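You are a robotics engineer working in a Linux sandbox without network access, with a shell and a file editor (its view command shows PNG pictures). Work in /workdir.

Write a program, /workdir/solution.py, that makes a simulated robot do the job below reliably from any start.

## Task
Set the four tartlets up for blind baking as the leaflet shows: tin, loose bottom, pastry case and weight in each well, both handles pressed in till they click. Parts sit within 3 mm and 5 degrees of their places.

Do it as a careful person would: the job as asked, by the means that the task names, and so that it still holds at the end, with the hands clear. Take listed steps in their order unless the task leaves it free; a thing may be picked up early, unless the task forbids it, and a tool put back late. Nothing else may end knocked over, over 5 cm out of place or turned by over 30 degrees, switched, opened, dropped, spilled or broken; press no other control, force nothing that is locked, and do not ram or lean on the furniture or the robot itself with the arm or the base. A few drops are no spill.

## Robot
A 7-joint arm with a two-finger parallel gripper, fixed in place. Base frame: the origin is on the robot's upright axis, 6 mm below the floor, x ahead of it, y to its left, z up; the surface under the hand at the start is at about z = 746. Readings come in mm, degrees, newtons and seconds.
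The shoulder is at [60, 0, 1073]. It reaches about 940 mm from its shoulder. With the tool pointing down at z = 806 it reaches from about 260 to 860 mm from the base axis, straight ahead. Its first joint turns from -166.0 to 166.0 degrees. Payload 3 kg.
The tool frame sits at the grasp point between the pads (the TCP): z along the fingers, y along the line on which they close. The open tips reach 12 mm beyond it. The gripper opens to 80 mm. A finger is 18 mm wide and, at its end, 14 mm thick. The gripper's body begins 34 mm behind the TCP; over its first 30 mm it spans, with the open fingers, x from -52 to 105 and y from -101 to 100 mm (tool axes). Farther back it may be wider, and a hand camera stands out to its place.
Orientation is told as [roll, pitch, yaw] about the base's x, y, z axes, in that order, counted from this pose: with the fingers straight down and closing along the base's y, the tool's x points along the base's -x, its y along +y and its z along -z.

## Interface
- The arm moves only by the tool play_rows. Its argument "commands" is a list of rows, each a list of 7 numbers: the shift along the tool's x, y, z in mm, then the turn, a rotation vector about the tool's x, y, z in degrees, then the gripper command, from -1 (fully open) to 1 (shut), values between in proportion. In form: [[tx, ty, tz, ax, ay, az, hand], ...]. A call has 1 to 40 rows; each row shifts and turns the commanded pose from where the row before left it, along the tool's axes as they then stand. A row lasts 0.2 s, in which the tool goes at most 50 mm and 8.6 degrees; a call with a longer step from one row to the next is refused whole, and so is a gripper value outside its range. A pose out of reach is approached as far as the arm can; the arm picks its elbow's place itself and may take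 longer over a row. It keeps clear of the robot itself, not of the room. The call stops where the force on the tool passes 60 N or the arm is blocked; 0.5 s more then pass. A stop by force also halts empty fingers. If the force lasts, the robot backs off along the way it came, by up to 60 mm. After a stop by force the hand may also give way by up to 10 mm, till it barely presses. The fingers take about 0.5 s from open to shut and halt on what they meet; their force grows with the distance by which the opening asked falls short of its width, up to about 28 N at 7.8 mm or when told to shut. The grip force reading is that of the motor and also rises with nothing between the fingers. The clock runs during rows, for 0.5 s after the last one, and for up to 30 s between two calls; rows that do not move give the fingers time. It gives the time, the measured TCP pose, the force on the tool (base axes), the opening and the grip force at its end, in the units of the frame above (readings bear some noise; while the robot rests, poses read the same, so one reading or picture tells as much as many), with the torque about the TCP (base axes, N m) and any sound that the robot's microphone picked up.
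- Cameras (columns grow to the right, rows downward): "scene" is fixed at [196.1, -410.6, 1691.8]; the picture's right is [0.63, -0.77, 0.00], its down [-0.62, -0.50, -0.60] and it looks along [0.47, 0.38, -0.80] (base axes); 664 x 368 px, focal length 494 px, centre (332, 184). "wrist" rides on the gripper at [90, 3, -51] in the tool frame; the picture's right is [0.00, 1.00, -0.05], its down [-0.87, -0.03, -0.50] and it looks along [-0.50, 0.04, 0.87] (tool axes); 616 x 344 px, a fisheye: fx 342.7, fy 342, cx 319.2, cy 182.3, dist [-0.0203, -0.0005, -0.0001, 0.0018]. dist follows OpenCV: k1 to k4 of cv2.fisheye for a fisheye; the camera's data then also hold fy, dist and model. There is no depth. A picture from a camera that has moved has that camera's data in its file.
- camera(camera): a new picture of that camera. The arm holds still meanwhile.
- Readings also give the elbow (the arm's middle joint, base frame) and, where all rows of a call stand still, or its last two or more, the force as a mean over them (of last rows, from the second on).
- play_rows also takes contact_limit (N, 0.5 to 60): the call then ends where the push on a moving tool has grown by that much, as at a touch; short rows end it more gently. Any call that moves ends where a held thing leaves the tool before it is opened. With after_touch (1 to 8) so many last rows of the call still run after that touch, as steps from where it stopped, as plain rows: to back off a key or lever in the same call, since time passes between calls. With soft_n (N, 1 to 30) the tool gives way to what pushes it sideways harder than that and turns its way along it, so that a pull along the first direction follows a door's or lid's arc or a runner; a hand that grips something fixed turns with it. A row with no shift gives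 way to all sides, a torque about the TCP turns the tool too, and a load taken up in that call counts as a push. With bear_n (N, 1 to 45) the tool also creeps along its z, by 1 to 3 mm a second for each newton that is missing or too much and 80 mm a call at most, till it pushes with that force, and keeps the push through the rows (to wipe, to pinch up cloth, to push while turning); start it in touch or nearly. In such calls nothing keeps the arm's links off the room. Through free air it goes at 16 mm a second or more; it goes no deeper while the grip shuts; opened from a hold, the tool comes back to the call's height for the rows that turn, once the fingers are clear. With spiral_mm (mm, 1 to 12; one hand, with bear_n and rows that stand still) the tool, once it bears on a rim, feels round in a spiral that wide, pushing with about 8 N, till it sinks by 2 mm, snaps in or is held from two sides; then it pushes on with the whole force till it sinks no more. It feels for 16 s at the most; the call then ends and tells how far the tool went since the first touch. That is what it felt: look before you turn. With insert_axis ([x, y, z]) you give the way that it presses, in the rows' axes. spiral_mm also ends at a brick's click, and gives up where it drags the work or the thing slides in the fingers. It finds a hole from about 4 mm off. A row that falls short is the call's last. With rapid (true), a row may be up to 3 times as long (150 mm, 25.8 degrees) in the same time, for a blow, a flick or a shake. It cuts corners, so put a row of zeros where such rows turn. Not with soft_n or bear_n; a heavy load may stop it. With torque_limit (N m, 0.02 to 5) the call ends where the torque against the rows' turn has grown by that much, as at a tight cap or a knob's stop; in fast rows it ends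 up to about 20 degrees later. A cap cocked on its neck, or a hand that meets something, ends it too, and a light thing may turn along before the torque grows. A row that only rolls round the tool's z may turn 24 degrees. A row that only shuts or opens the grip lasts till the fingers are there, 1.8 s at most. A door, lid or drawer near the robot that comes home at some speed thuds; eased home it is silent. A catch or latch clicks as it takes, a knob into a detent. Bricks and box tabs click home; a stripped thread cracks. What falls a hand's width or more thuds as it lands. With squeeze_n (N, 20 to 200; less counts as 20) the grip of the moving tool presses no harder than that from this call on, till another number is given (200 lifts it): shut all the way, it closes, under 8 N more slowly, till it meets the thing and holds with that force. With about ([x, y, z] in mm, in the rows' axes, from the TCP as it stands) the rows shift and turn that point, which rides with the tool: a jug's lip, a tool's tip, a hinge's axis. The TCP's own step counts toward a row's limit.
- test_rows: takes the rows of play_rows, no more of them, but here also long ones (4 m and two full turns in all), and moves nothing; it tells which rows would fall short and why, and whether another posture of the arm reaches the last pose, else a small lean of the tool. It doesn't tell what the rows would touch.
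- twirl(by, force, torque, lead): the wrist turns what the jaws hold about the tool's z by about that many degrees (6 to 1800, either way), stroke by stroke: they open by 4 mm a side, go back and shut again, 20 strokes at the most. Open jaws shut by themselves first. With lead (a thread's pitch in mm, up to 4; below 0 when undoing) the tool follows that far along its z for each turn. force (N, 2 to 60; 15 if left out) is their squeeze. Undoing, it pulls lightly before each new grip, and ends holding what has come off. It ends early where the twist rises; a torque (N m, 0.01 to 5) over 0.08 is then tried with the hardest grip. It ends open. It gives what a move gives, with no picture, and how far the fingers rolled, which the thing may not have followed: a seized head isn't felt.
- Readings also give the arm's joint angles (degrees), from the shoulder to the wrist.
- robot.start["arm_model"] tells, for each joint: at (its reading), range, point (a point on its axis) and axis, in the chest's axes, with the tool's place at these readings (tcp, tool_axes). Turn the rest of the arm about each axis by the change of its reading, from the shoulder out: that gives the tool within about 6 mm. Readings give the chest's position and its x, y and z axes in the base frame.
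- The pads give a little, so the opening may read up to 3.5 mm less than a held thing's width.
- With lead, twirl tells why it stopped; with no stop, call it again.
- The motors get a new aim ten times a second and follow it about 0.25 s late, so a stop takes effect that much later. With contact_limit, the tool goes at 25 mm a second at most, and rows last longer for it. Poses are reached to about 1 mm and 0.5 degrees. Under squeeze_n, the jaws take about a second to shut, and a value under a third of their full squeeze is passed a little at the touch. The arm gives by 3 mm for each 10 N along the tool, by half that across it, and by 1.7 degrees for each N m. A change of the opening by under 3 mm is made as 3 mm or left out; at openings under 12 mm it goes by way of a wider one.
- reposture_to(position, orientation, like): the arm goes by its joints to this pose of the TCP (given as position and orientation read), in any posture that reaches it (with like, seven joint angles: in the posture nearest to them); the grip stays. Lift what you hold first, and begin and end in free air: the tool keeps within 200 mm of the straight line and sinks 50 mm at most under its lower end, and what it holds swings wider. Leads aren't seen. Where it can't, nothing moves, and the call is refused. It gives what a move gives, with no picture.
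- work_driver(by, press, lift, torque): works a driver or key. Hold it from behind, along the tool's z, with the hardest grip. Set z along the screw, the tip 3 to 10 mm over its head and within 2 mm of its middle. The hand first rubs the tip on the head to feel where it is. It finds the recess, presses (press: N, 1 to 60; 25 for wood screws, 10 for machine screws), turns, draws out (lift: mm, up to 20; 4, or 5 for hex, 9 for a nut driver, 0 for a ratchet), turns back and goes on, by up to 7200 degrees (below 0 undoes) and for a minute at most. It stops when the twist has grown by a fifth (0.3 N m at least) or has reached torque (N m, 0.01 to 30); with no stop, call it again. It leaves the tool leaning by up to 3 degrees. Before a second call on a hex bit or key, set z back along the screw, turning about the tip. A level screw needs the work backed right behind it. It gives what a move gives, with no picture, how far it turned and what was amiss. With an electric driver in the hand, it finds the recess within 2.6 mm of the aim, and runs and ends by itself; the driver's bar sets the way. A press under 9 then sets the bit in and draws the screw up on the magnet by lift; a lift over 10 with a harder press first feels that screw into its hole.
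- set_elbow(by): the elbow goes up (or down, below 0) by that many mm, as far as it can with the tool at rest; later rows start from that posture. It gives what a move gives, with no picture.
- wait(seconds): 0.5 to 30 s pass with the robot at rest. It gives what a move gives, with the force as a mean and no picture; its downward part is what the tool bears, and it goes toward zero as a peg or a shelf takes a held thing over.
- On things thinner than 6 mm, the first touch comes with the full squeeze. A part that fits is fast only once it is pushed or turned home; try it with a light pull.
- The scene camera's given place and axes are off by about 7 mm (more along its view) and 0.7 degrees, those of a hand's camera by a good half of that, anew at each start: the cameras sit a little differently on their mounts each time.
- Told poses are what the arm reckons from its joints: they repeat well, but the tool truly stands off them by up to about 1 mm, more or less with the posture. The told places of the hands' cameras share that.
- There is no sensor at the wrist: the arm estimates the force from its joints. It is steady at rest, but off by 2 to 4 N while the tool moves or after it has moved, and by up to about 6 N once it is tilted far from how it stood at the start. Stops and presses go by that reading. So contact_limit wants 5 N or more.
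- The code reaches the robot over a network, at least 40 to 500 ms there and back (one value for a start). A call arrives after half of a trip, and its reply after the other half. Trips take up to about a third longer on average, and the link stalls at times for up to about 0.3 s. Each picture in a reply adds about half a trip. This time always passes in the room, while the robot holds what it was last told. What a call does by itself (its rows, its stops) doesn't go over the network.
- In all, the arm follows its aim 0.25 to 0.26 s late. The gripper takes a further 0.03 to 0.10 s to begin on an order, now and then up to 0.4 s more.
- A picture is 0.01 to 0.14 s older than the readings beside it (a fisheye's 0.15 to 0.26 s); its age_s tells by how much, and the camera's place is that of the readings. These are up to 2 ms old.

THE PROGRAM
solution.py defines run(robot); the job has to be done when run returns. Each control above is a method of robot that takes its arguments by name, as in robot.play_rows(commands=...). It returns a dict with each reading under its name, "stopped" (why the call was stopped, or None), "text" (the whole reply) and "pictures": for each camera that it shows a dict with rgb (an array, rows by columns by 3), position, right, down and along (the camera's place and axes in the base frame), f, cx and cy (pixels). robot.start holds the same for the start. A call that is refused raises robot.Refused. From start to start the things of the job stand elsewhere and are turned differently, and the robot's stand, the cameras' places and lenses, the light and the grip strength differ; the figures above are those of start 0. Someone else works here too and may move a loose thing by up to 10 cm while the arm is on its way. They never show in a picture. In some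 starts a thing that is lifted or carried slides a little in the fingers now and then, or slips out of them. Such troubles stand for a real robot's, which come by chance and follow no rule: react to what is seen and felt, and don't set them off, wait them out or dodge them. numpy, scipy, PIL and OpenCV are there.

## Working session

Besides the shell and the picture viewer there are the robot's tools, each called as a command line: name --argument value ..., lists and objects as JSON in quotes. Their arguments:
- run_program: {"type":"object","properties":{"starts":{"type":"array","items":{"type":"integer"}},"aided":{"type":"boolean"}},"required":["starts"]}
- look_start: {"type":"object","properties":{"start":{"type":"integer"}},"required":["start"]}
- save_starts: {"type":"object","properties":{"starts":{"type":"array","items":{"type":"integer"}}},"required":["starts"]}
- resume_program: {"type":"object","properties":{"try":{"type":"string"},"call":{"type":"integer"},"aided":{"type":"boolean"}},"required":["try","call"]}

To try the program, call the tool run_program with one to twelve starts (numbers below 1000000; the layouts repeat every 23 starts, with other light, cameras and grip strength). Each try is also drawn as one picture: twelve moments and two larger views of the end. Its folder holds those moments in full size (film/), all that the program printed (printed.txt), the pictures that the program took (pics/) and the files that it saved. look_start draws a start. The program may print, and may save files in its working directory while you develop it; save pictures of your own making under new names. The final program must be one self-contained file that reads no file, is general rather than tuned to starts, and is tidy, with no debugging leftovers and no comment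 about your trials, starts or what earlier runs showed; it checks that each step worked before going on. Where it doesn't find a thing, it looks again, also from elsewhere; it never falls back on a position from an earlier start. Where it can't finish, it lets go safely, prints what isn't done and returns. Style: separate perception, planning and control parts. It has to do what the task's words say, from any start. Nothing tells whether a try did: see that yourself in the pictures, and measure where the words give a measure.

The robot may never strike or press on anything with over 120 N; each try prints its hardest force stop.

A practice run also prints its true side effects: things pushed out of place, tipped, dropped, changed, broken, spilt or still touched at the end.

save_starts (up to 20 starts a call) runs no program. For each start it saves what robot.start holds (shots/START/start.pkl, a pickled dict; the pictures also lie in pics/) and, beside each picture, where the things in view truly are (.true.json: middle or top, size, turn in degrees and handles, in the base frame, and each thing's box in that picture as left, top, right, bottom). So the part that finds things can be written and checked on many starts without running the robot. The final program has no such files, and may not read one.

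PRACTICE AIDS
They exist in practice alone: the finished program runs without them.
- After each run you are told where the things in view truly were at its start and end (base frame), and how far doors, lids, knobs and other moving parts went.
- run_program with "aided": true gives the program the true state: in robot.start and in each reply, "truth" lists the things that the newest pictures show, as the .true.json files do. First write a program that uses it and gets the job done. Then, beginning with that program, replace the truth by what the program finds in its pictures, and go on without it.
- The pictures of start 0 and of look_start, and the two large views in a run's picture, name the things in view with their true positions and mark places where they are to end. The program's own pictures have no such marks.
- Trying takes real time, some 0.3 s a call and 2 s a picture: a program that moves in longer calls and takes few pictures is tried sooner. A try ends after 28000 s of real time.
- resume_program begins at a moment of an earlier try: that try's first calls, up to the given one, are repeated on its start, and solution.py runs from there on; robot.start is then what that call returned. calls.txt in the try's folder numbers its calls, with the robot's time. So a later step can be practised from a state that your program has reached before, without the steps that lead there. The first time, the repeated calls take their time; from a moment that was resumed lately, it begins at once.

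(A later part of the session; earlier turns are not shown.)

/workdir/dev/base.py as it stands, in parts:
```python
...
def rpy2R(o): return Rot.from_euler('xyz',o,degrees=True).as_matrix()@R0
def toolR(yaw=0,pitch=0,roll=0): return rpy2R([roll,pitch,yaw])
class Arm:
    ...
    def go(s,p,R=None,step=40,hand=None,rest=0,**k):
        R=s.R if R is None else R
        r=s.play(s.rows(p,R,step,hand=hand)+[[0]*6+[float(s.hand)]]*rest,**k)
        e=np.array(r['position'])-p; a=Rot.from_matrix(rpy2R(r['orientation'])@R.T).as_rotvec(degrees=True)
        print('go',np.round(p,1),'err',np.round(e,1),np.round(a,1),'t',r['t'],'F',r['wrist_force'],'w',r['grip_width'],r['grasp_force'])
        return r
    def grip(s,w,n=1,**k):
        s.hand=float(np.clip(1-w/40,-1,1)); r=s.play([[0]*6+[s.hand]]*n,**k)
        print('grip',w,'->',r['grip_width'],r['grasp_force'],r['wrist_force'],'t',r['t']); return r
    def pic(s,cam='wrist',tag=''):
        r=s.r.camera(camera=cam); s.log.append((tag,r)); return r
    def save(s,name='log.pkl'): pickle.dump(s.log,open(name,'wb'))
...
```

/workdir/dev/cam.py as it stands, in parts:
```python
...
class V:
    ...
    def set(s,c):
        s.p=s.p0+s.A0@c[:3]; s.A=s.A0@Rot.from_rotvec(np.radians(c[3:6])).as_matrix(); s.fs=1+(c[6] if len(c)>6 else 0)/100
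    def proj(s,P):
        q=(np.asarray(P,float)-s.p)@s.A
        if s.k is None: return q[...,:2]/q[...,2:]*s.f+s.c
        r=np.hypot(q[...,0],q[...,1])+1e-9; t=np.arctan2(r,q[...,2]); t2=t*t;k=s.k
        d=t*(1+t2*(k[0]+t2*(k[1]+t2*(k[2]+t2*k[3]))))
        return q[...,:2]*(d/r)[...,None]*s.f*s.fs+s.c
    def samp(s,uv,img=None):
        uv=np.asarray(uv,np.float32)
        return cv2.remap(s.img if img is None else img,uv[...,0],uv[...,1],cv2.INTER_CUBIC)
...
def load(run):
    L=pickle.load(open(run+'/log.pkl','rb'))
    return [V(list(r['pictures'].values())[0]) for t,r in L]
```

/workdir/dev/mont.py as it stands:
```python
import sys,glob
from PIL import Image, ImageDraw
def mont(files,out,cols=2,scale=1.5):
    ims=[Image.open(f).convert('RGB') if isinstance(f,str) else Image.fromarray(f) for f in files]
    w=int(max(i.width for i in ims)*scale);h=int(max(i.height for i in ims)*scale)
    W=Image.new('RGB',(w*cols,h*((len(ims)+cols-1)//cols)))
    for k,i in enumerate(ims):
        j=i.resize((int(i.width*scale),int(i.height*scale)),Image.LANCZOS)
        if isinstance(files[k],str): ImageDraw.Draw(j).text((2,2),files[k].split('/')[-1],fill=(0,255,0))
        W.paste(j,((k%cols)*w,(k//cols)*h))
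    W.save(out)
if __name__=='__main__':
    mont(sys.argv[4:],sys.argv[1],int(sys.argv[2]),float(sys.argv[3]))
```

View /workdir/v/a.png

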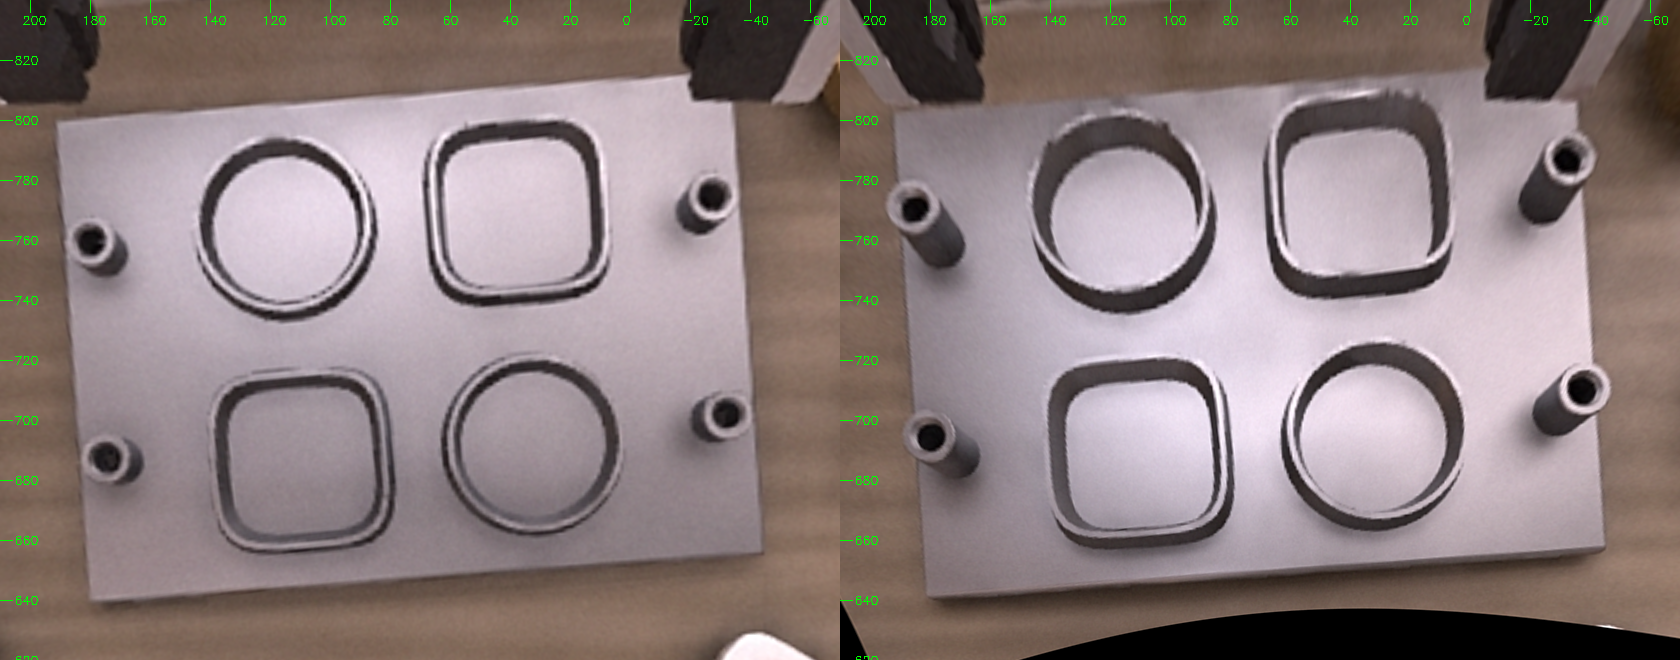

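```bash
mkdir -p /workdir/src && cd /workdir && cat > src/a_head.py <<'EOF'
"""Sets four tartlets up for blind baking and presses the tray's two handles in.

The parts: geometry (poses and shapes), perception (pictures to poses), planning (grasps and paths
that are in reach and clear), control (the arm's moves) and the job (steps, checks and retries).
Lengths are in mm, angles in degrees, poses are 4 x 4 matrices in the base frame.
"""
import itertools

import cv2
import numpy as np
from scipy import ndimage
from scipy.spatial.transform import Rotation


# ======================================================================================================
# Geometry
# ======================================================================================================

X, Y, Z = np.eye(3)
FINGERS_DOWN = np.diag([-1.0, 1.0, -1.0])


def turn(vector):
    """The rotation matrix of a rotation vector in degrees."""
    return cv2.Rodrigues(np.radians(np.asarray(vector, float)))[0]


def turn_vector(matrix):
    return Rotation.from_matrix(matrix).as_rotvec(degrees=True)


def pose_of(place=(0, 0, 0), axes=np.eye(3)):
    pose = np.eye(4)
    pose[:3, :3], pose[:3, 3] = axes, place
    return pose


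def turned(vector):
    return pose_of(axes=turn(vector))


def inverse(pose):
    return pose_of(-pose[:3, :3].T @ pose[:3, 3], pose[:3, :3].T)


def apply(pose, points):
    return np.asarray(points, float) @ pose[:3, :3].T + pose[:3, 3]


def shifted(pose, by):
    return pose_of(pose[:3, 3] + by, pose[:3, :3])


def unit(vectors):
    return vectors / (np.linalg.norm(vectors, axis=-1, keepdims=True) + 1e-12)


def heading(vector):
    return np.degrees(np.arctan2(vector[1], vector[0]))


def angle_between(a, b):
    return np.degrees(np.arccos(np.clip(unit(a) @ unit(b), -1, 1)))


def wrapped(angle, period=360.0):
    return (angle + period / 2) % period - period / 2


def gap_between(a, b):
    """The distance and the angle between two poses."""
    cosine = (np.trace(a[:3, :3].T @ b[:3, :3]) - 1) / 2
    return np.linalg.norm(a[:3, 3] - b[:3, 3]), np.degrees(np.arccos(np.clip(cosine, -1, 1)))


def poses_between(a, b, step, angle):
    """Evenly spaced poses after a, up to and including b."""
    distance, rotation = gap_between(a, b)
    count = int(max(1, np.ceil(distance / step), np.ceil(rotation / angle)))
    vector = turn_vector(a[:3, :3].T @ b[:3, :3])
    return [pose_of(a[:3, 3] + s * (b[:3, 3] - a[:3, 3]), a[:3, :3] @ turn(s * vector))
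            for s in np.arange(1, count + 1) / count]
EOF
cat > src/b_shapes.py <<'EOF'


class Convex:
    """The smallest body round some points that is bounded by planes with the given normals."""

    def __init__(self, points, normals):
        self.normals = unit(np.unique(np.round(np.vstack([normals, Z, -Z]), 2), axis=0))
        self.offsets = (points @ self.normals.T).max(0)

    def span(self, points, rays):
        """How far along each ray it enters the body and leaves it."""
        slope = rays @ self.normals.T
        reach = (self.offsets - points @ self.normals.T) / np.where(slope == 0, 1e-9, slope)
        return np.where(slope < 0, reach, 0).max(1), np.where(slope >= 0, reach, 1e9).min(1)


class Solid:
    """A convex body, with or without a cavity, given as a stack of rounded rectangles.

    A ring is (z, half length, half width, corner radius). The outside is listed upwards, the cavity
    downwards.
    """

    def __init__(self, outside, cavity=(), frame=np.eye(4), spacing=2.5):
        rings = np.array(list(outside) + list(cavity), float)
        _, half_x, half_y, corner = rings[np.argmax(rings[:, 1])]
        core, bearing = [], []
        for quarter, (start, end) in enumerate(itertools.pairwise([(1, -1), (1, 1), (-1, 1), (-1, -1), (1, -1)])):
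            straight = int(np.ceil(2 * ((half_x if quarter % 2 else half_y) - corner) / spacing))
            curved = int(max(4, corner * np.pi / 2 / spacing))
            core += [np.add(start, np.subtract(end, start) * (k + 0.5) / straight) for k in range(straight)]
            core += [end] * curved
            bearing += [quarter] * straight + [quarter + (k + 0.5) / curved for k in range(curved)]
        bearing = np.array(bearing) * np.pi / 2
        outward = np.stack([np.cos(bearing), np.sin(bearing)], -1)
        flat = np.array(core) * (rings[:, None, 1:3] - rings[:, None, 3:]) + outward * rings[:, None, 3:]
        points = np.dstack([flat, np.repeat(rings[:, :1], len(bearing), 1)])
        tangents = np.stack([-outward[:, 1], outward[:, 0], 0 * bearing], -1)
        caps = np.tile(Z, (1, len(bearing), 1))
        normals = np.vstack([-caps, unit(np.cross(tangents, np.diff(points, axis=0))), caps])
        count = len(outside)
        self.frame, self.spacing = frame, spacing
        self.points, self.normals = points, normals
        self.tangents = np.broadcast_to(tangents, points.shape)
        self.sharp = (normals[1:] * normals[:-1]).sum(-1) < 0.6
        self.body = Convex(np.vstack(points[:count]), np.vstack(normals[1:count]))
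        self.hollow = Convex(np.vstack(points[count:]), -np.vstack(normals[count + 1:])) if cavity else None
        self.cloud = apply(frame, np.vstack(points))
        self.middle = (self.cloud.min(0) + self.cloud.max(0)) / 2
        self.radius = np.linalg.norm(self.cloud - self.middle, axis=1).max()

    def edges(self, eye):
        """Points and directions of the creases and outlines that face the eye, and which are outlines."""
        sight = unit(apply(inverse(self.frame), eye) - self.points)
        before, after = (self.normals[:-1] * sight).sum(-1), (self.normals[1:] * sight).sum(-1)
        outline = (before > 0) != (after > 0)
        chosen = outline | (self.sharp & (before > 0))
        points, tangents, outlines = [self.points[chosen]], [self.tangents[chosen]], [outline[chosen]]
        facing, next_facing = after[:-1], np.roll(after[:-1], -1, 1)
        for band, k in zip(*np.nonzero((facing > 0) != (next_facing > 0))):
            share = facing[band, k] / (facing[band, k] - next_facing[band, k])
            ends = self.points[band:band + 2]
            low, high = (1 - share) * ends[:, k] + share * ends[:, (k + 1) % facing.shape[1]]
            count = int(round(np.linalg.norm(high - low) / self.spacing))
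            points.append(low + np.outer(np.arange(count) + 0.5, high - low) / max(count, 1))
            tangents.append(np.tile(unit(high - low), (count, 1)))
            outlines.append(np.ones(count, bool))
        return apply(self.frame, np.vstack(points)), np.vstack(tangents) @ self.frame[:3, :3].T, np.hstack(outlines)

    def hides(self, points, eye):
        """Which of the points lie behind this body, as seen from the eye."""
        rays = unit(eye - points)
        near = np.linalg.norm(np.cross(self.middle - points, rays), axis=1) < self.radius
        points, rays = apply(inverse(self.frame), points[near]), rays[near] @ self.frame[:3, :3]
        enter, leave = self.body.span(points, rays)
        depth = leave - enter
        if self.hollow:
            hollow_enter, hollow_leave = self.hollow.span(points, rays)
            depth -= np.maximum(0, np.minimum(leave, hollow_leave) - np.maximum(enter, hollow_enter))
        near[near] = depth > 0.6
        return near


class Shape:
    """A rigid thing made of solids."""

    def __init__(self, *solids):
        self.solids = solids
        self.cloud = np.vstack([solid.cloud for solid in solids])
        self.middle = (self.cloud.min(0) + self.cloud.max(0)) / 2
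        self.radius = np.linalg.norm(self.cloud - self.middle, axis=1).max()

    def hides(self, pose, points, eye):
        back = inverse(pose)
        return np.any([solid.hides(apply(back, points), apply(back, eye)) for solid in self.solids], 0)

    def edges(self, pose, eye):
        """The visible edges of the thing at a pose: points, directions and which are outlines."""
        found = [solid.edges(apply(inverse(pose), eye)) for solid in self.solids]
        points, tangents, outlines = (np.concatenate(column) for column in zip(*found))
        points, tangents = apply(pose, points), tangents @ pose[:3, :3].T
        seen = ~self.hides(pose, points, eye)
        return points[seen], tangents[seen], outlines[seen]


def rings(profile, corner=1.0):
    """Rings from (z, half width) pairs; corner is the corners' radius as a share of the half width."""
    return [(z, half, half, corner * half) for z, half in profile]


def block(low, high, spacing=5.0):
    half_x, half_y, _ = np.subtract(high, low) / 2
    frame = pose_of([low[0] + half_x, low[1] + half_y, 0])
    return Solid([(z, half_x, half_y, 0.1) for z in (low[2], high[2])], frame=frame, spacing=spacing)
EOF
cat > dev/gfit.py <<'EOF'
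# generic numeric edge fit for geometry measurement
from cam import *
from mont import mont
exec(open('/workdir/src/a_head.py').read()); exec(open('/workdir/src/b_shapes.py').read())
def fingermask(v,uv): return (uv[:,1]>250)&((uv[:,0]<225)|(uv[:,0]>420))
def edges2(shape,pose,v,mask=fingermask):
    P,T,o=shape.edges(pose,v.p); u=v.proj(P); t=unit(v.proj(P+T*.1)-u); n=np.stack([-t[:,1],t[:,0]],1)
    ok=(u[:,0]>4)&(u[:,0]<v.rgb.shape[1]-5)&(u[:,1]>4)&(u[:,1]<v.rgb.shape[0]-5)&~mask(v,u)
    return u[ok],n[ok],P[ok],T[ok]
def measure(v,u,n,rng):
    s=np.arange(-rng-1,rng+1.01,.25); pr=v.samp(u[:,None]+n[:,None]*s[None,:,None],getattr(v,'lin',None))
    g=np.linalg.norm(pr[:,4:]-pr[:,:-4],axis=-1); s=s[2:-2]
    pk=(g[:,1:-1]>=g[:,2:])&(g[:,1:-1]>g[:,:-2]); sc=np.where(pk,np.sqrt(g[:,1:-1])*np.exp(-.5*(s[1:-1]/(rng*.7))**2),0)
    k=sc.argmax(1)+1; i=np.arange(len(u)); a,b,c=g[i,k-1],g[i,k],g[i,k+1]
    d=s[k]+.25*.5*(a-c)/np.minimum(a-2*b+c,-1e-6)*(sc.max(1)>0)
    return d,np.where(sc.max(1)>0,b**2/(b**2+15**2),0)
def gfit(build,x0,free,vs,rngs=(6,4,3,2,2,1.5,1.5),mask=fingermask,prior={}):
    x=dict(x0)
    def setup(x):
        for v in vs: v.set(np.array([x.get('c%d'%i,0) for i in range(7)]))
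        return build(x)
    for rng in rngs:
        items=setup(x); M=[]
        for sh,po,ids in items:
            for i in ids:
                u,n,P,T=edges2(sh,po,vs[i],mask)
                if len(u)==0: M.append(None); continue
                d,w=measure(vs[i],u,n,rng); M.append((u,n,d,w,P))
        d=np.concatenate([m[2] for m in M if m]);w=np.concatenate([m[3] for m in M if m]);J=[]
        from scipy.spatial import cKDTree
        for k in free:
            y=dict(x);y[k]=y.get(k,0)+.002;col=[];j=0
            for sh,po,ids in setup(y):
                for i in ids:
                    m=M[j];j+=1
                    if not m: continue
                    P=apply(po,np.vstack([s.edges(apply(inverse(po),vs[i].p))[0] for s in sh.solids]))
                    dd,ii=cKDTree(P).query(m[4]); col.append(np.where(dd<.05,((vs[i].proj(P[ii])-m[0])*m[1]).sum(1)/.002,0))
            J.append(np.concatenate(col))
        J=np.array(J).T;dx=np.zeros(len(free))
        for it in range(6):
            r=d-J@dx;W=w/(1+(r/(rng/4))**2)**2;H=J.T@(J*W[:,None])+.3*np.eye(len(free));dx=np.linalg.solve(H,J.T@(W*d))
        for k,e in zip(free,dx): x[k]=x.get(k,0)+e
    sd=np.sqrt(np.diag(np.linalg.inv(H)))*.5
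    print('rms',np.sqrt((W*r*r).sum()/W.sum()).round(3),'support',(W.sum()/len(W)).round(2),' '.join(f'{k}={x[k]:.2f}({s:.2f})' for k,s in zip(free,sd)))
    setup(x); return x
def draw(v,items,scale=3,crop=None,mask=fingermask):
    im=cv2.resize(v.rgb,None,fx=scale,fy=scale,interpolation=cv2.INTER_CUBIC);U=[]
    for sh,po in items:
        u=edges2(sh,po,v,mask)[0];U.append(u)
        for p in u: cv2.circle(im,tuple(np.round((p+.5)*scale-.5).astype(int)),1,(0,255,0),-1)
    if crop:
        U=np.vstack(U);c=((U.min(0)+U.max(0))/2*scale)
        im=cv2.getRectSubPix(im,(crop,crop),tuple(np.round(c)+.5))
    return im
CAM=['c%d'%i for i in range(6)]
def tray(x):
    S=[block([-x['hx'],-x['hy'],-x['th']],[x['hx'],x['hy'],0])]
    for sx in(-1,1):
        for sy in(-1,1):
            sq=sx*sy<0
            c=lambda r,k:(x[k] if sq else r)
            S.append(Solid([(0,x['ro'],x['ro'],c(x['ro'],'co')),(x['wh'],x['rt'],x['rt'],c(x['rt'],'ct'))],[(x['wh'],x['ri'],x['ri'],c(x['ri'],'ci')),(0,x['rb'],x['rb'],c(x['rb'],'cb'))],pose_of([sx*x['px'],sy*x['py'],0])))
            S.append(Solid(rings([(0,x['so']),(x['sh'],x['so'])]),rings([(x['sh'],x['sc']),(x['sh']-x['sd'],x['si'])]),pose_of([sx*x['sx'],sy*x['sy'],0]),1.5))
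    return Shape(*S),pose_of([x['x'],x['y'],x['z']],turn([x.get('rx',0),x.get('ry',0),0])@turn([0,0,x['yaw']]))
EOF
cat > dev/g2.py <<'EOF'
from gfit import *
vs=load('runs/004_start1')
x=dict(x=728.5,y=73,z=758,yaw=4.1,hx=80,hy=113,th=3,ro=29.7,rt=29.3,ri=27.5,rb=24.3,co=15,ct=15,ci=14,cb=12,wh=7,px=38,py=38,so=7.5,sh=14,sc=6,sd=2,si=4,sx=35,sy=100)
b=lambda x:[(*tray(x),[1,2,3,4,5,6,7,11])]
x=gfit(b,x,['x','y','z','yaw']+CAM,vs,(8,6,4,3))
x=gfit(b,x,[k for k in x],vs,(4,3,3,2,2,1.5,1.5))
x=gfit(b,x,[k for k in x]+['rx','ry','c6'],vs,(1.5,1.5))
pickle.dump(x,open('dev/tray1.pkl','wb'))
mont([draw(vs[i],[tray(x)],3) for i in (5,)],'v/a.png',1,1)
EOF
time python3 dev/g2.py; python3 -c "
import json
print(set(tuple(t['size']) for s in list(range(27))+[46,47] for t in json.load(open(f'/workdir/shots/{s}/pics/000_scene.true.json'))['things']))"
```

```text
rms 0.505 support 0.3 x=725.17(0.02) y=75.38(0.02) z=761.31(0.04) yaw=4.04(0.01) c0=1.70(0.05) c1=1.32(0.05) c2=-5.16(0.04) c3=0.64(0.01) c4=0.03(0.01) c5=0.03(0.01)
rms 0.23 support 0.35 x=724.85(0.02) y=76.03(0.02) z=761.78(0.06) yaw=3.98(0.01) hx=80.82(0.03) hy=113.48(0.04) th=0.25(0.18) ro=30.69(0.02) rt=28.15(0.02) ri=27.88(0.06) rb=24.29(0.32) co=17.11(0.12) ct=15.68(0.14) ci=16.11(0.53) cb=14.76(0.79) wh=4.80(0.04) px=39.05(0.02) py=38.96(0.02) so=7.57(0.02) sh=12.06(0.06) sc=4.98(0.14) sd=1.34(0.61) si=3.38(0.71) sx=34.95(0.03) sy=99.87(0.03) c0=1.75(0.06) c1=-1.09(0.07) c2=-6.19(0.05) c3=0.19(0.01) c4=0.10(0.01) c5=0.11(0.01)
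rms 0.228 support 0.35 x=724.86(0.02) y=76.03(0.02) z=761.74(0.07) yaw=3.95(0.01) hx=80.85(0.04) hy=113.46(0.04) th=0.27(0.18) ro=30.70(0.02) rt=28.15(0.02) ri=27.82(0.06) rb=24.13(0.20) co=17.06(0.12) ct=15.61(0.14) ci=16.44(0.51) cb=14.05(0.51) wh=4.78(0.04) px=39.03(0.02) py=38.98(0.02) so=7.59(0.02) sh=12.04(0.05) sc=5.03(0.14) sd=1.36(0.61) si=3.40(0.71) sx=34.96(0.03) sy=99.88(0.03) c0=1.75(0.06) c1=-1.11(0.07) c2=-5.67(0.14) c3=0.20(0.01) c4=0.10(0.01) c5=0.11(0.01) rx=-0.08(0.02) ry=0.05(0.03) c6=-0.21(0.05)
{(41.0, 41.0, 2.0), (58.0, 58.0, 19.0), (40.0, 40.0, 36.0), (53.0, 53.0, 20.0)}
real	0m8.624s
user	0m9.484s
sys	0m0.192s
```

View /workdir/v/a.png

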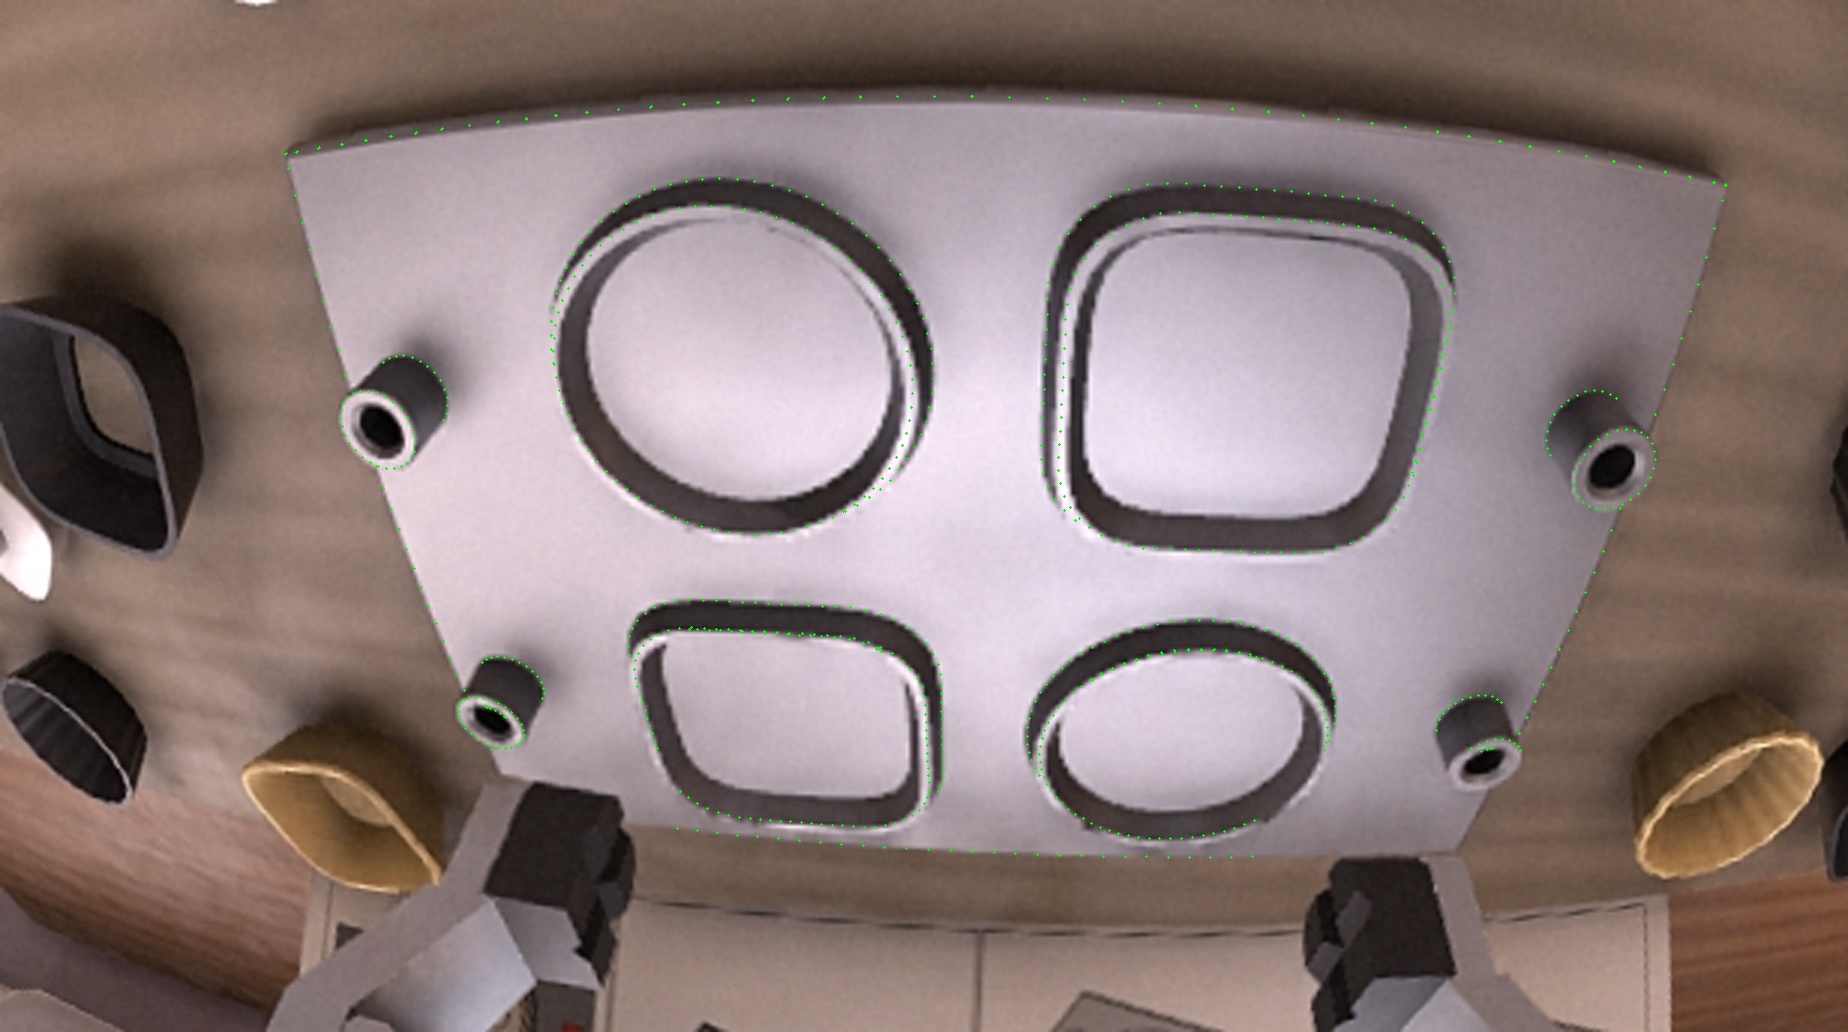

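```bash
cd /workdir && sed -i 's/\.sum(-1) < 0\.6$/.sum(-1) < 0.72/' src/b_shapes.py && cat > dev/g2.py <<'EOF'
from gfit import *
vs=load('runs/004_start1')
b=lambda x:[(*tray(x),[1,2,3,4,5,6,7,11])]
for g in (1,1.6,2.2):
    for v in vs: v.lin=cv2.GaussianBlur(((v.rgb/128.)**g*128/g).astype(np.float32),(0,0),.6)
    x=dict(x=724.9,y=76,z=761,yaw=4.0,hx=80,hy=113,th=4,ro=30.7,rt=28.5,ri=27,rb=24.5,co=17,ct=15.5,ci=14,cb=12,wh=5,px=39,py=39,so=7.5,sh=12,sc=5.5,sd=1.5,si=4,sx=35,sy=100,c0=1.7,c1=-1.1,c2=-6,c3=.2,c4=.1,c5=.1)
    x=gfit(b,x,[k for k in x],vs,(3,2,2,1.5,1.5))
    if g==1:
        pickle.dump(x,open('dev/tray1.pkl','wb'))
EOF
python3 dev/g2.py
cat > dev/e2.py <<'EOF'
def run(robot):
    a=Arm(robot)
    a.go([407,216,1100],toolR()); a.go([620,76,1000],toolR())
    C=np.array([724.9,76.,761]); ty=4.0; Rt=Rot.from_euler('z',ty,degrees=True).as_matrix()
    W=lambda sx,sy:C+Rt@[39*sx,39*sy,0]
    def up(z=860): a.go([a.p[0],a.p[1],z])
    def tr(r,name,p):
        t=min((t for t in r['truth'] if t['name']==name),key=lambda t:np.linalg.norm(np.array(t['centre'])-p)); print('TRUTH',t)
    def pp(name,xy,yaw,zg,wopen,wgrip,w,yaw2,zr,wrel):
        print('==',name)
        a.go([*xy,860],toolR(yaw),hand=1-wopen/40); a.go([*xy,zg+35]); a.pic(tag=name+' pre'); a.go([*xy,zg],step=20); a.pic(tag=name+' at')
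        a.grip(wgrip); up(); r=a.pic(tag=name+' held'); tr(r,name,a.p)
        a.go([w[0],w[1],860],toolR(yaw2)); a.go([w[0],w[1],zr+10]); a.go([w[0],w[1],zr],contact_limit=8); a.grip(wrel); print(a.last['text'].split('\n')[-1], [k for k in a.last if 'sound' in k or 'heard' in k])
        up(815); r=a.pic(tag=name+' placed'); tr(r,name,a.p); print('well',w); up()
    pp('square tartlet tin',[703,-114],-13,778,72,48,W(-1,1),4,785,64)
    pp('round tartlet tin',[675,267],30,778,72,48,W(-1,-1),4,785,63)
    pp('square tin bottom',[601,236],14,776,56,30,W(-1,1),4,794,47)
    pp('round tin bottom',[599,326],14,776,56,30,W(-1,-1),4,794,47)
    pp('square pastry case',[822,-84],15,782,66,50,W(-1,1),4,794,59)
    pp('round pastry case',[768,258],0,782,66,50,W(-1,-1),4,794,59)
    pp('square pie weight',[602,-42],-31,787,40,0,W(-1,1),4,799,24)
    pp('round pie weight',[596,-183],0,787,40,0,W(-1,-1),4,799,24)
    a.go([620,76,1000],toolR())
    for y,p,r in [(0,-60,0),(0,-60,0)]:
        pass
    a.go([700,76,1150],toolR(0,-45)); a.go([760,76,1250],toolR(0,-90)); a.pic('scene',tag='hand'); a.log.append(('pose',a.last))
    for k in range(2):
        a.go(a.p,a.R@Rot.from_euler('z',-90,degrees=True).as_matrix()); a.pic('scene',tag='hand'); a.log.append(('pose',a.last))
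    a.save()
EOF
cat dev/base.py dev/e2.py > solution.py
cat >> solution.py <<'EOF'
_run=run
def run(robot):
    import contextlib
    with open('out.txt','w') as f, contextlib.redirect_stdout(f): _run(robot)
EOF
tail -4 solution.py > dev/quiet.py
```

```text
rms 0.233 support 0.34 x=724.91(0.02) y=76.06(0.02) z=761.81(0.05) yaw=3.96(0.01) hx=80.76(0.03) hy=113.54(0.03) th=1.89(0.18) ro=30.79(0.02) rt=28.18(0.02) ri=28.02(0.02) rb=24.26(0.02) co=17.21(0.12) ct=15.65(0.14) ci=15.12(0.14) cb=13.74(0.11) wh=4.62(0.03) px=39.01(0.01) py=38.98(0.01) so=7.65(0.02) sh=12.15(0.04) sc=5.32(0.02) sd=1.64(0.06) si=4.44(0.03) sx=34.94(0.02) sy=99.89(0.02) c0=1.77(0.04) c1=-1.23(0.05) c2=-6.24(0.03) c3=0.18(0.01) c4=0.10(0.01) c5=0.11(0.01)
rms 0.229 support 0.35 x=724.90(0.02) y=76.06(0.02) z=761.78(0.05) yaw=3.96(0.01) hx=80.68(0.03) hy=113.44(0.03) th=2.27(0.18) ro=30.86(0.02) rt=28.13(0.02) ri=28.02(0.02) rb=24.18(0.02) co=17.31(0.11) ct=15.65(0.14) ci=15.32(0.14) cb=13.65(0.11) wh=4.82(0.03) px=38.99(0.01) py=38.99(0.01) so=7.64(0.02) sh=12.21(0.03) sc=5.45(0.02) sd=1.58(0.06) si=4.62(0.03) sx=34.92(0.02) sy=99.88(0.02) c0=1.82(0.04) c1=-1.22(0.05) c2=-6.23(0.03) c3=0.17(0.01) c4=0.09(0.01) c5=0.10(0.01)
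rms 0.228 support 0.35 x=724.89(0.02) y=76.06(0.02) z=761.75(0.05) yaw=3.96(0.01) hx=80.59(0.03) hy=113.38(0.03) th=2.09(0.18) ro=30.94(0.02) rt=28.12(0.02) ri=28.06(0.02) rb=24.12(0.02) co=17.39(0.12) ct=15.69(0.14) ci=15.65(0.13) cb=13.54(0.10) wh=4.94(0.03) px=38.98(0.01) py=38.99(0.01) so=7.61(0.02) sh=12.24(0.04) sc=5.54(0.02) sd=1.64(0.08) si=4.77(0.04) sx=34.91(0.02) sy=99.85(0.02) c0=1.85(0.04) c1=-1.24(0.05) c2=-6.23(0.04) c3=0.17(0.01) c4=0.08(0.01) c5=0.11(0.01)
```

run_program --starts '[1]' --aided true

```text
start 1: the program ran to its end; ended at 150 s after 130 calls; force stops 0; side effects: none; picture: runs/005_start1/film.png
truly, at the start (base frame, mm): round tartlet tin middle [675.0, 267.0, 764.0], turned -105.0 degrees; round tin bottom middle [694.0, 335.0, 767.0], turned 86.0 degrees; round pastry case middle [768.0, 258.0, 765.0], turned -174.0 degrees; round pie weight middle [596.0, -183.0, 773.0], turned -10.0 degrees; square tartlet tin middle [703.0, -114.0, 764.0], turned 167.0 degrees; square tin bottom middle [679.0, 424.0, 767.0], turned 131.0 degrees; square pastry case middle [822.0, -84.0, 765.0], turned 105.0 degrees; square pie weight middle [740.0, -178.0, 773.0], turned -41.0 degrees; square tartlet tin middle [773.0, 340.0, 764.0], turned 38.0 degrees; square tin bottom middle [601.0, 236.0, 767.0], turned 104.0 degrees; square pastry case middle [810.0, -281.0, 765.0], turned -83.0 degrees; square pie weight middle [602.0, -42.0, 773.0], turned 59.0 degrees; round tartlet tin middle [823.0, -202.0, 764.0], turned 43.0 degrees; round tin bottom middle [599.0, 326.0, 767.0], turned 117.0 degrees; round pastry case middle [752.0, 445.0, 765.0], turned 127.0 degrees; round pie weight middle [744.0, -256.0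, 773.0], turned -95.0 degrees
truly, at the end (base frame, mm): round tin bottom middle [694.0, 335.0, 767.0], turned 86.0 degrees; square tartlet tin middle [684.0, 113.0, 771.0], turned -176.0 degrees; square tin bottom middle [679.0, 424.0, 767.0], turned 131.0 degrees; square pastry case middle [684.0, 113.0, 775.0], turned 94.0 degrees; square tartlet tin middle [773.0, 341.0, 764.0], turned 38.0 degrees; square pastry case middle [810.0, -281.0, 765.0], turned -83.0 degrees; square pie weight middle [683.0, 112.0, 786.0], turned 94.0 degrees; round tartlet tin middle [823.0, -202.0, 764.0], turned 43.0 degrees; round pastry case middle [752.0, 445.0, 765.0], turned 127.0 degrees; rack handle middle [528.0, 360.0, 763.0], turned 81.0 degrees; rack handle middle [514.0, -130.0, 755.0], turned -176.0 degrees
```

```bash
cd /workdir; grep -vE '^go' runs/005_start1/out.txt | grep -v 'chest axes' | sed -e "s/'name'.*'centre'://" -e "s/'size'[^]]*\],//" | cut -c1-150; cat > dev/t.py <<'EOF'
import pickle,sys
from mont import mont
L=pickle.load(open('runs/005_start1/log.pkl','rb'))
g=lambda f:[list(r['pictures'].values())[0]['rgb'] for t,r in L if f(t)]
mont(g(lambda t:t.endswith('held'))+g(lambda t:t.endswith('placed'))[1::2],'v/a.png',3,1)
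mont(g(lambda t:t=='hand'),'v/b.png',3,1)
EOF
python3 dev/t.py
```

```text
== square tartlet tin
grip 48 -> 56.6 48.7 [-1.0, 2.4, 0.3] t 9.7
TRUTH { [703.0, -113.0, 846.0],  'yaw': 167.0, 'tilt': 0, 'foot_top_z': [837.0, 856.0]}
grip 64 -> 63.6 0.1 [-0.6, 1.3, 1.4] t 17.1
TRUTH { [684.0, 113.0, 771.0],  'yaw': -176.0, 'tilt': 0, 'foot_top_z': [762.0, 781.0]}
well [683.27449956 112.18449548 761.        ]
== round tartlet tin
grip 48 -> 56.3 49.6 [-3.0, 1.5, 2.0] t 25.4
TRUTH { [675.0, 267.0, 846.0],  'yaw': -105.0, 'tilt': 0, 'foot_top_z': [836.0, 856.0]}
grip 63 -> 63.3 0.0 [-2.0, 1.5, 0.4] t 32.6
TRUTH { [689.0, 35.0, 771.0],  'yaw': -131.0, 'tilt': 0, 'foot_top_z': [762.0, 781.0]}
well [688.71550452  34.37449956 761.        ]
== square tin bottom
grip 30 -> 39.5 52.1 [-1.2, 2.0, 1.4] t 41.4
TRUTH { [601.0, 236.0, 852.0],  'yaw': 104.0, 'tilt': 0, 'foot_top_z': [851.0, 852.0]}
grip 47 -> 47.3 0.1 [-2.7, -1.3, 0.3] t 48.6
TRUTH { [683.0, 112.0, 764.0],  'yaw': 94.0, 'tilt': 0, 'foot_top_z': [764.0, 765.0]}
well [683.27449956 112.18449548 761.        ]
== round tin bottom
grip 30 -> 38.9 49.1 [-2.6, 1.0, 2.6] t 57.3
TRUTH { [599.0, 327.0, 851.0],  'yaw': 117.0, 'tilt': 0, 'foot_top_z': [850.0, 852.0]}
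grip 47 -> 47.0 0.1 [-2.5, 0.5, 1.2] t 65.2
TRUTH { [689.0, 35.0, 764.0],  'yaw': 107.0, 'tilt': 0, 'foot_top_z': [764.0, 765.0]}
well [688.71550452  34.37449956 761.        ]
== square pastry case
grip 50 -> 50.1 1.0 [-4.1, 0.7, 1.5] t 73.7
TRUTH { [822.0, -84.0, 844.0],  'yaw': 105.0, 'tilt': 0, 'foot_top_z': [833.0, 854.0]}
grip 59 -> 59.4 0.1 [-2.1, 1.1, -0.4] t 82.4
TRUTH { [684.0, 113.0, 776.0],  'yaw': 94.0, 'tilt': 0, 'foot_top_z': [765.0, 786.0]}
well [683.27449956 112.18449548 761.        ]
== round pastry case
STOP stopped in row 1: the held thing left the tool; the commanded pose is now the measured one
grip 50 -> 48.2 2.5 [-0.8, 1.4, 0.1] t 91.1
TRUTH { [768.0, 258.0, 843.0],  'yaw': -174.0, 'tilt': 0, 'foot_top_z': [832.0, 853.0]}
grip 59 -> 59.4 0.2 [-2.0, -0.1, -0.1] t 99.8
TRUTH { [689.0, 35.0, 776.0],  'yaw': -170.0, 'tilt': 0, 'foot_top_z': [765.0, 786.0]}
well [688.71550452  34.37449956 761.        ]
== square pie weight
grip 0 -> 15.1 57.2 [-3.6, -0.2, -0.3] t 108.1
TRUTH { [601.0, -42.0, 846.0],  'yaw': 59.0, 'tilt': 0, 'foot_top_z': [828.0, 864.0]}
grip 24 -> 24.1 0.1 [-1.0, 1.0, -1.0] t 115.4
TRUTH { [683.0, 112.0, 786.0],  'yaw': 94.0, 'tilt': 0, 'foot_top_z': [768.0, 804.0]}
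well [683.27449956 112.18449548 761.        ]
== round pie weight
grip 0 -> 15.4 56.8 [-2.0, 0.8, -0.1] t 124.2
TRUTH { [596.0, -183.0, 846.0],  'yaw': -10.0, 'tilt': 0, 'foot_top_z': [828.0, 864.0]}
grip 24 -> 24.4 0.1 [-1.1, 0.0, 1.4] t 131.3
TRUTH { [688.0, 34.0, 786.0],  'yaw': -6.0, 'tilt': 0, 'foot_top_z': [768.0, 804.0]}
well [688.71550452  34.37449956 761.        ]
```

View /workdir/v/a.png

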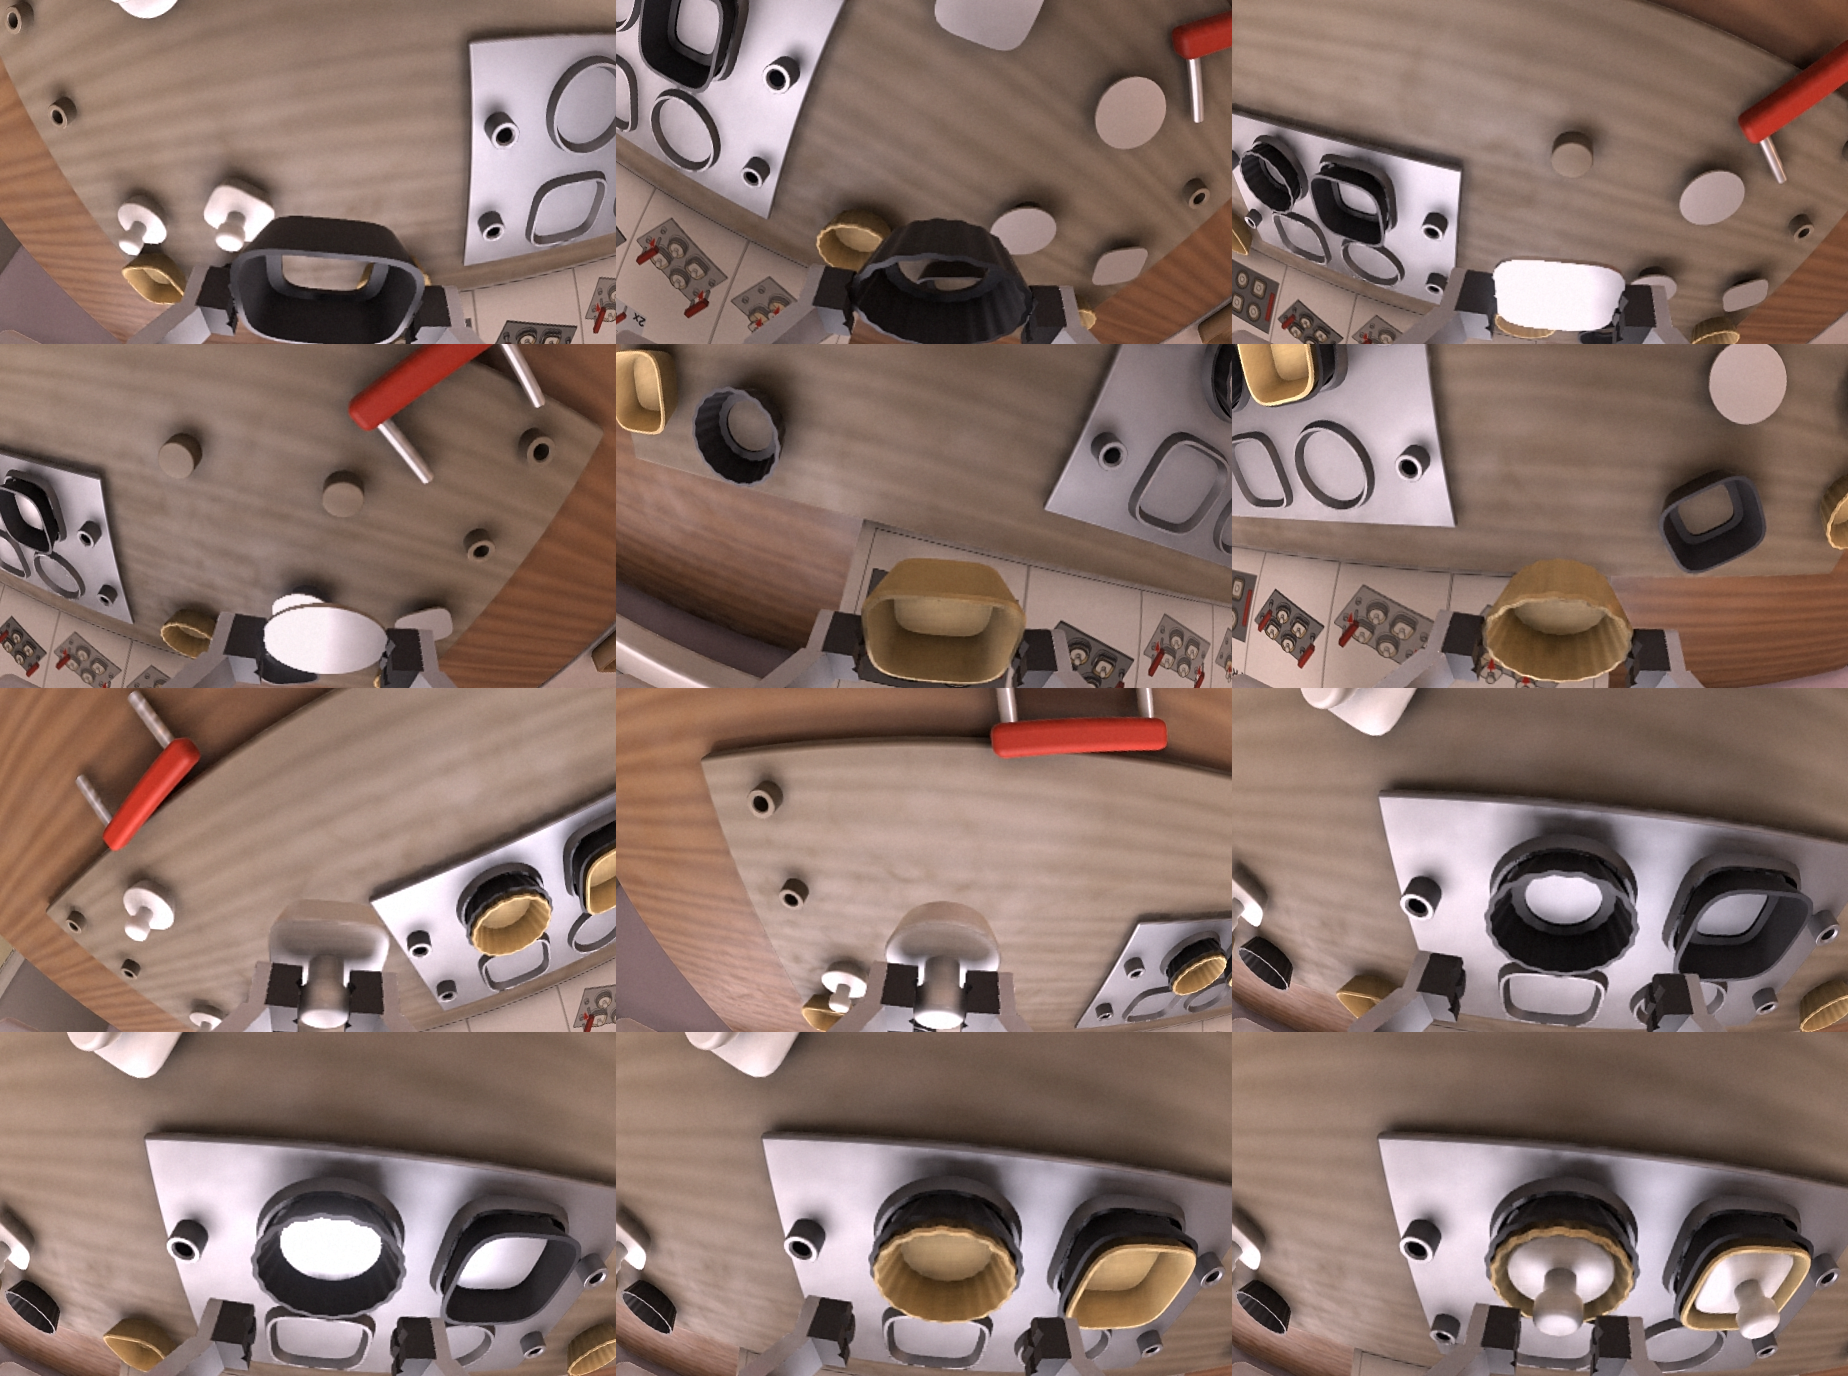

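View /workdir/v/b.png

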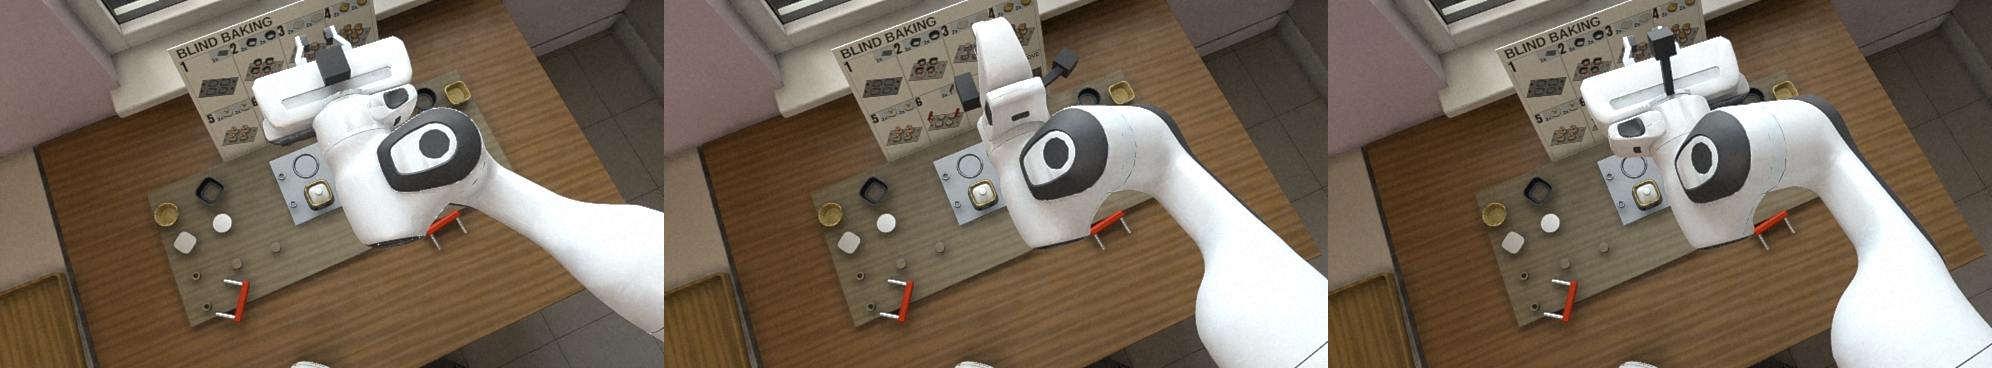

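```bash
cd /workdir
cat > dev/t.py <<'EOF'
from gfit import *
from base import rpy2R
L=pickle.load(open('runs/005_start1/log.pkl','rb'))
H=[V(r['pictures']['scene']) for t,r in L if t=='hand'];P=[r for t,r in L if t=='pose']
ims=[]
for i,ax in((1,0),(0,1),(2,1)):
    T=pose_of(P[i]['position'],rpy2R(P[i]['orientation']));print(apply(inverse(T),H[i].p),P[i]['joint angles'])
    Zg,Xg=np.meshgrid(np.arange(-300,40,.5),np.arange(-160,160,.5),indexing='ij')
    Q=np.stack([Xg*(ax==0),Xg*(ax==1),Zg],-1)
    im=H[i].samp(H[i].proj(apply(T,Q)),H[i].rgb).copy()
    for z in range(-300,40,20):
        for x in range(-160,160,20): cv2.circle(im,((x+160)*2,(z+300)*2),2 if x==0 or z==0 else 1,(255,0,0) if x%100==0 or z%100==0 else (0,160,0),-1)
    ims.append(im)
mont(ims,'v/a.png',3,1)
EOF
python3 dev/t.py
```

```text
[ -96.91311248 -560.15859437 -336.75251712] [112.7, -15.1, -102.2, 107.1, -156.5, 24.9, 53.3]
[-558.7   96.  -338.4] [107.1, -42.3, -86.3, 110.8, -151.7, 36.1, 112.1]
[ 557.84420422  -96.77877831 -339.74604028] [129.1, -7.8, -121.1, 105.6, -159.3, 21.5, -26.1]
```

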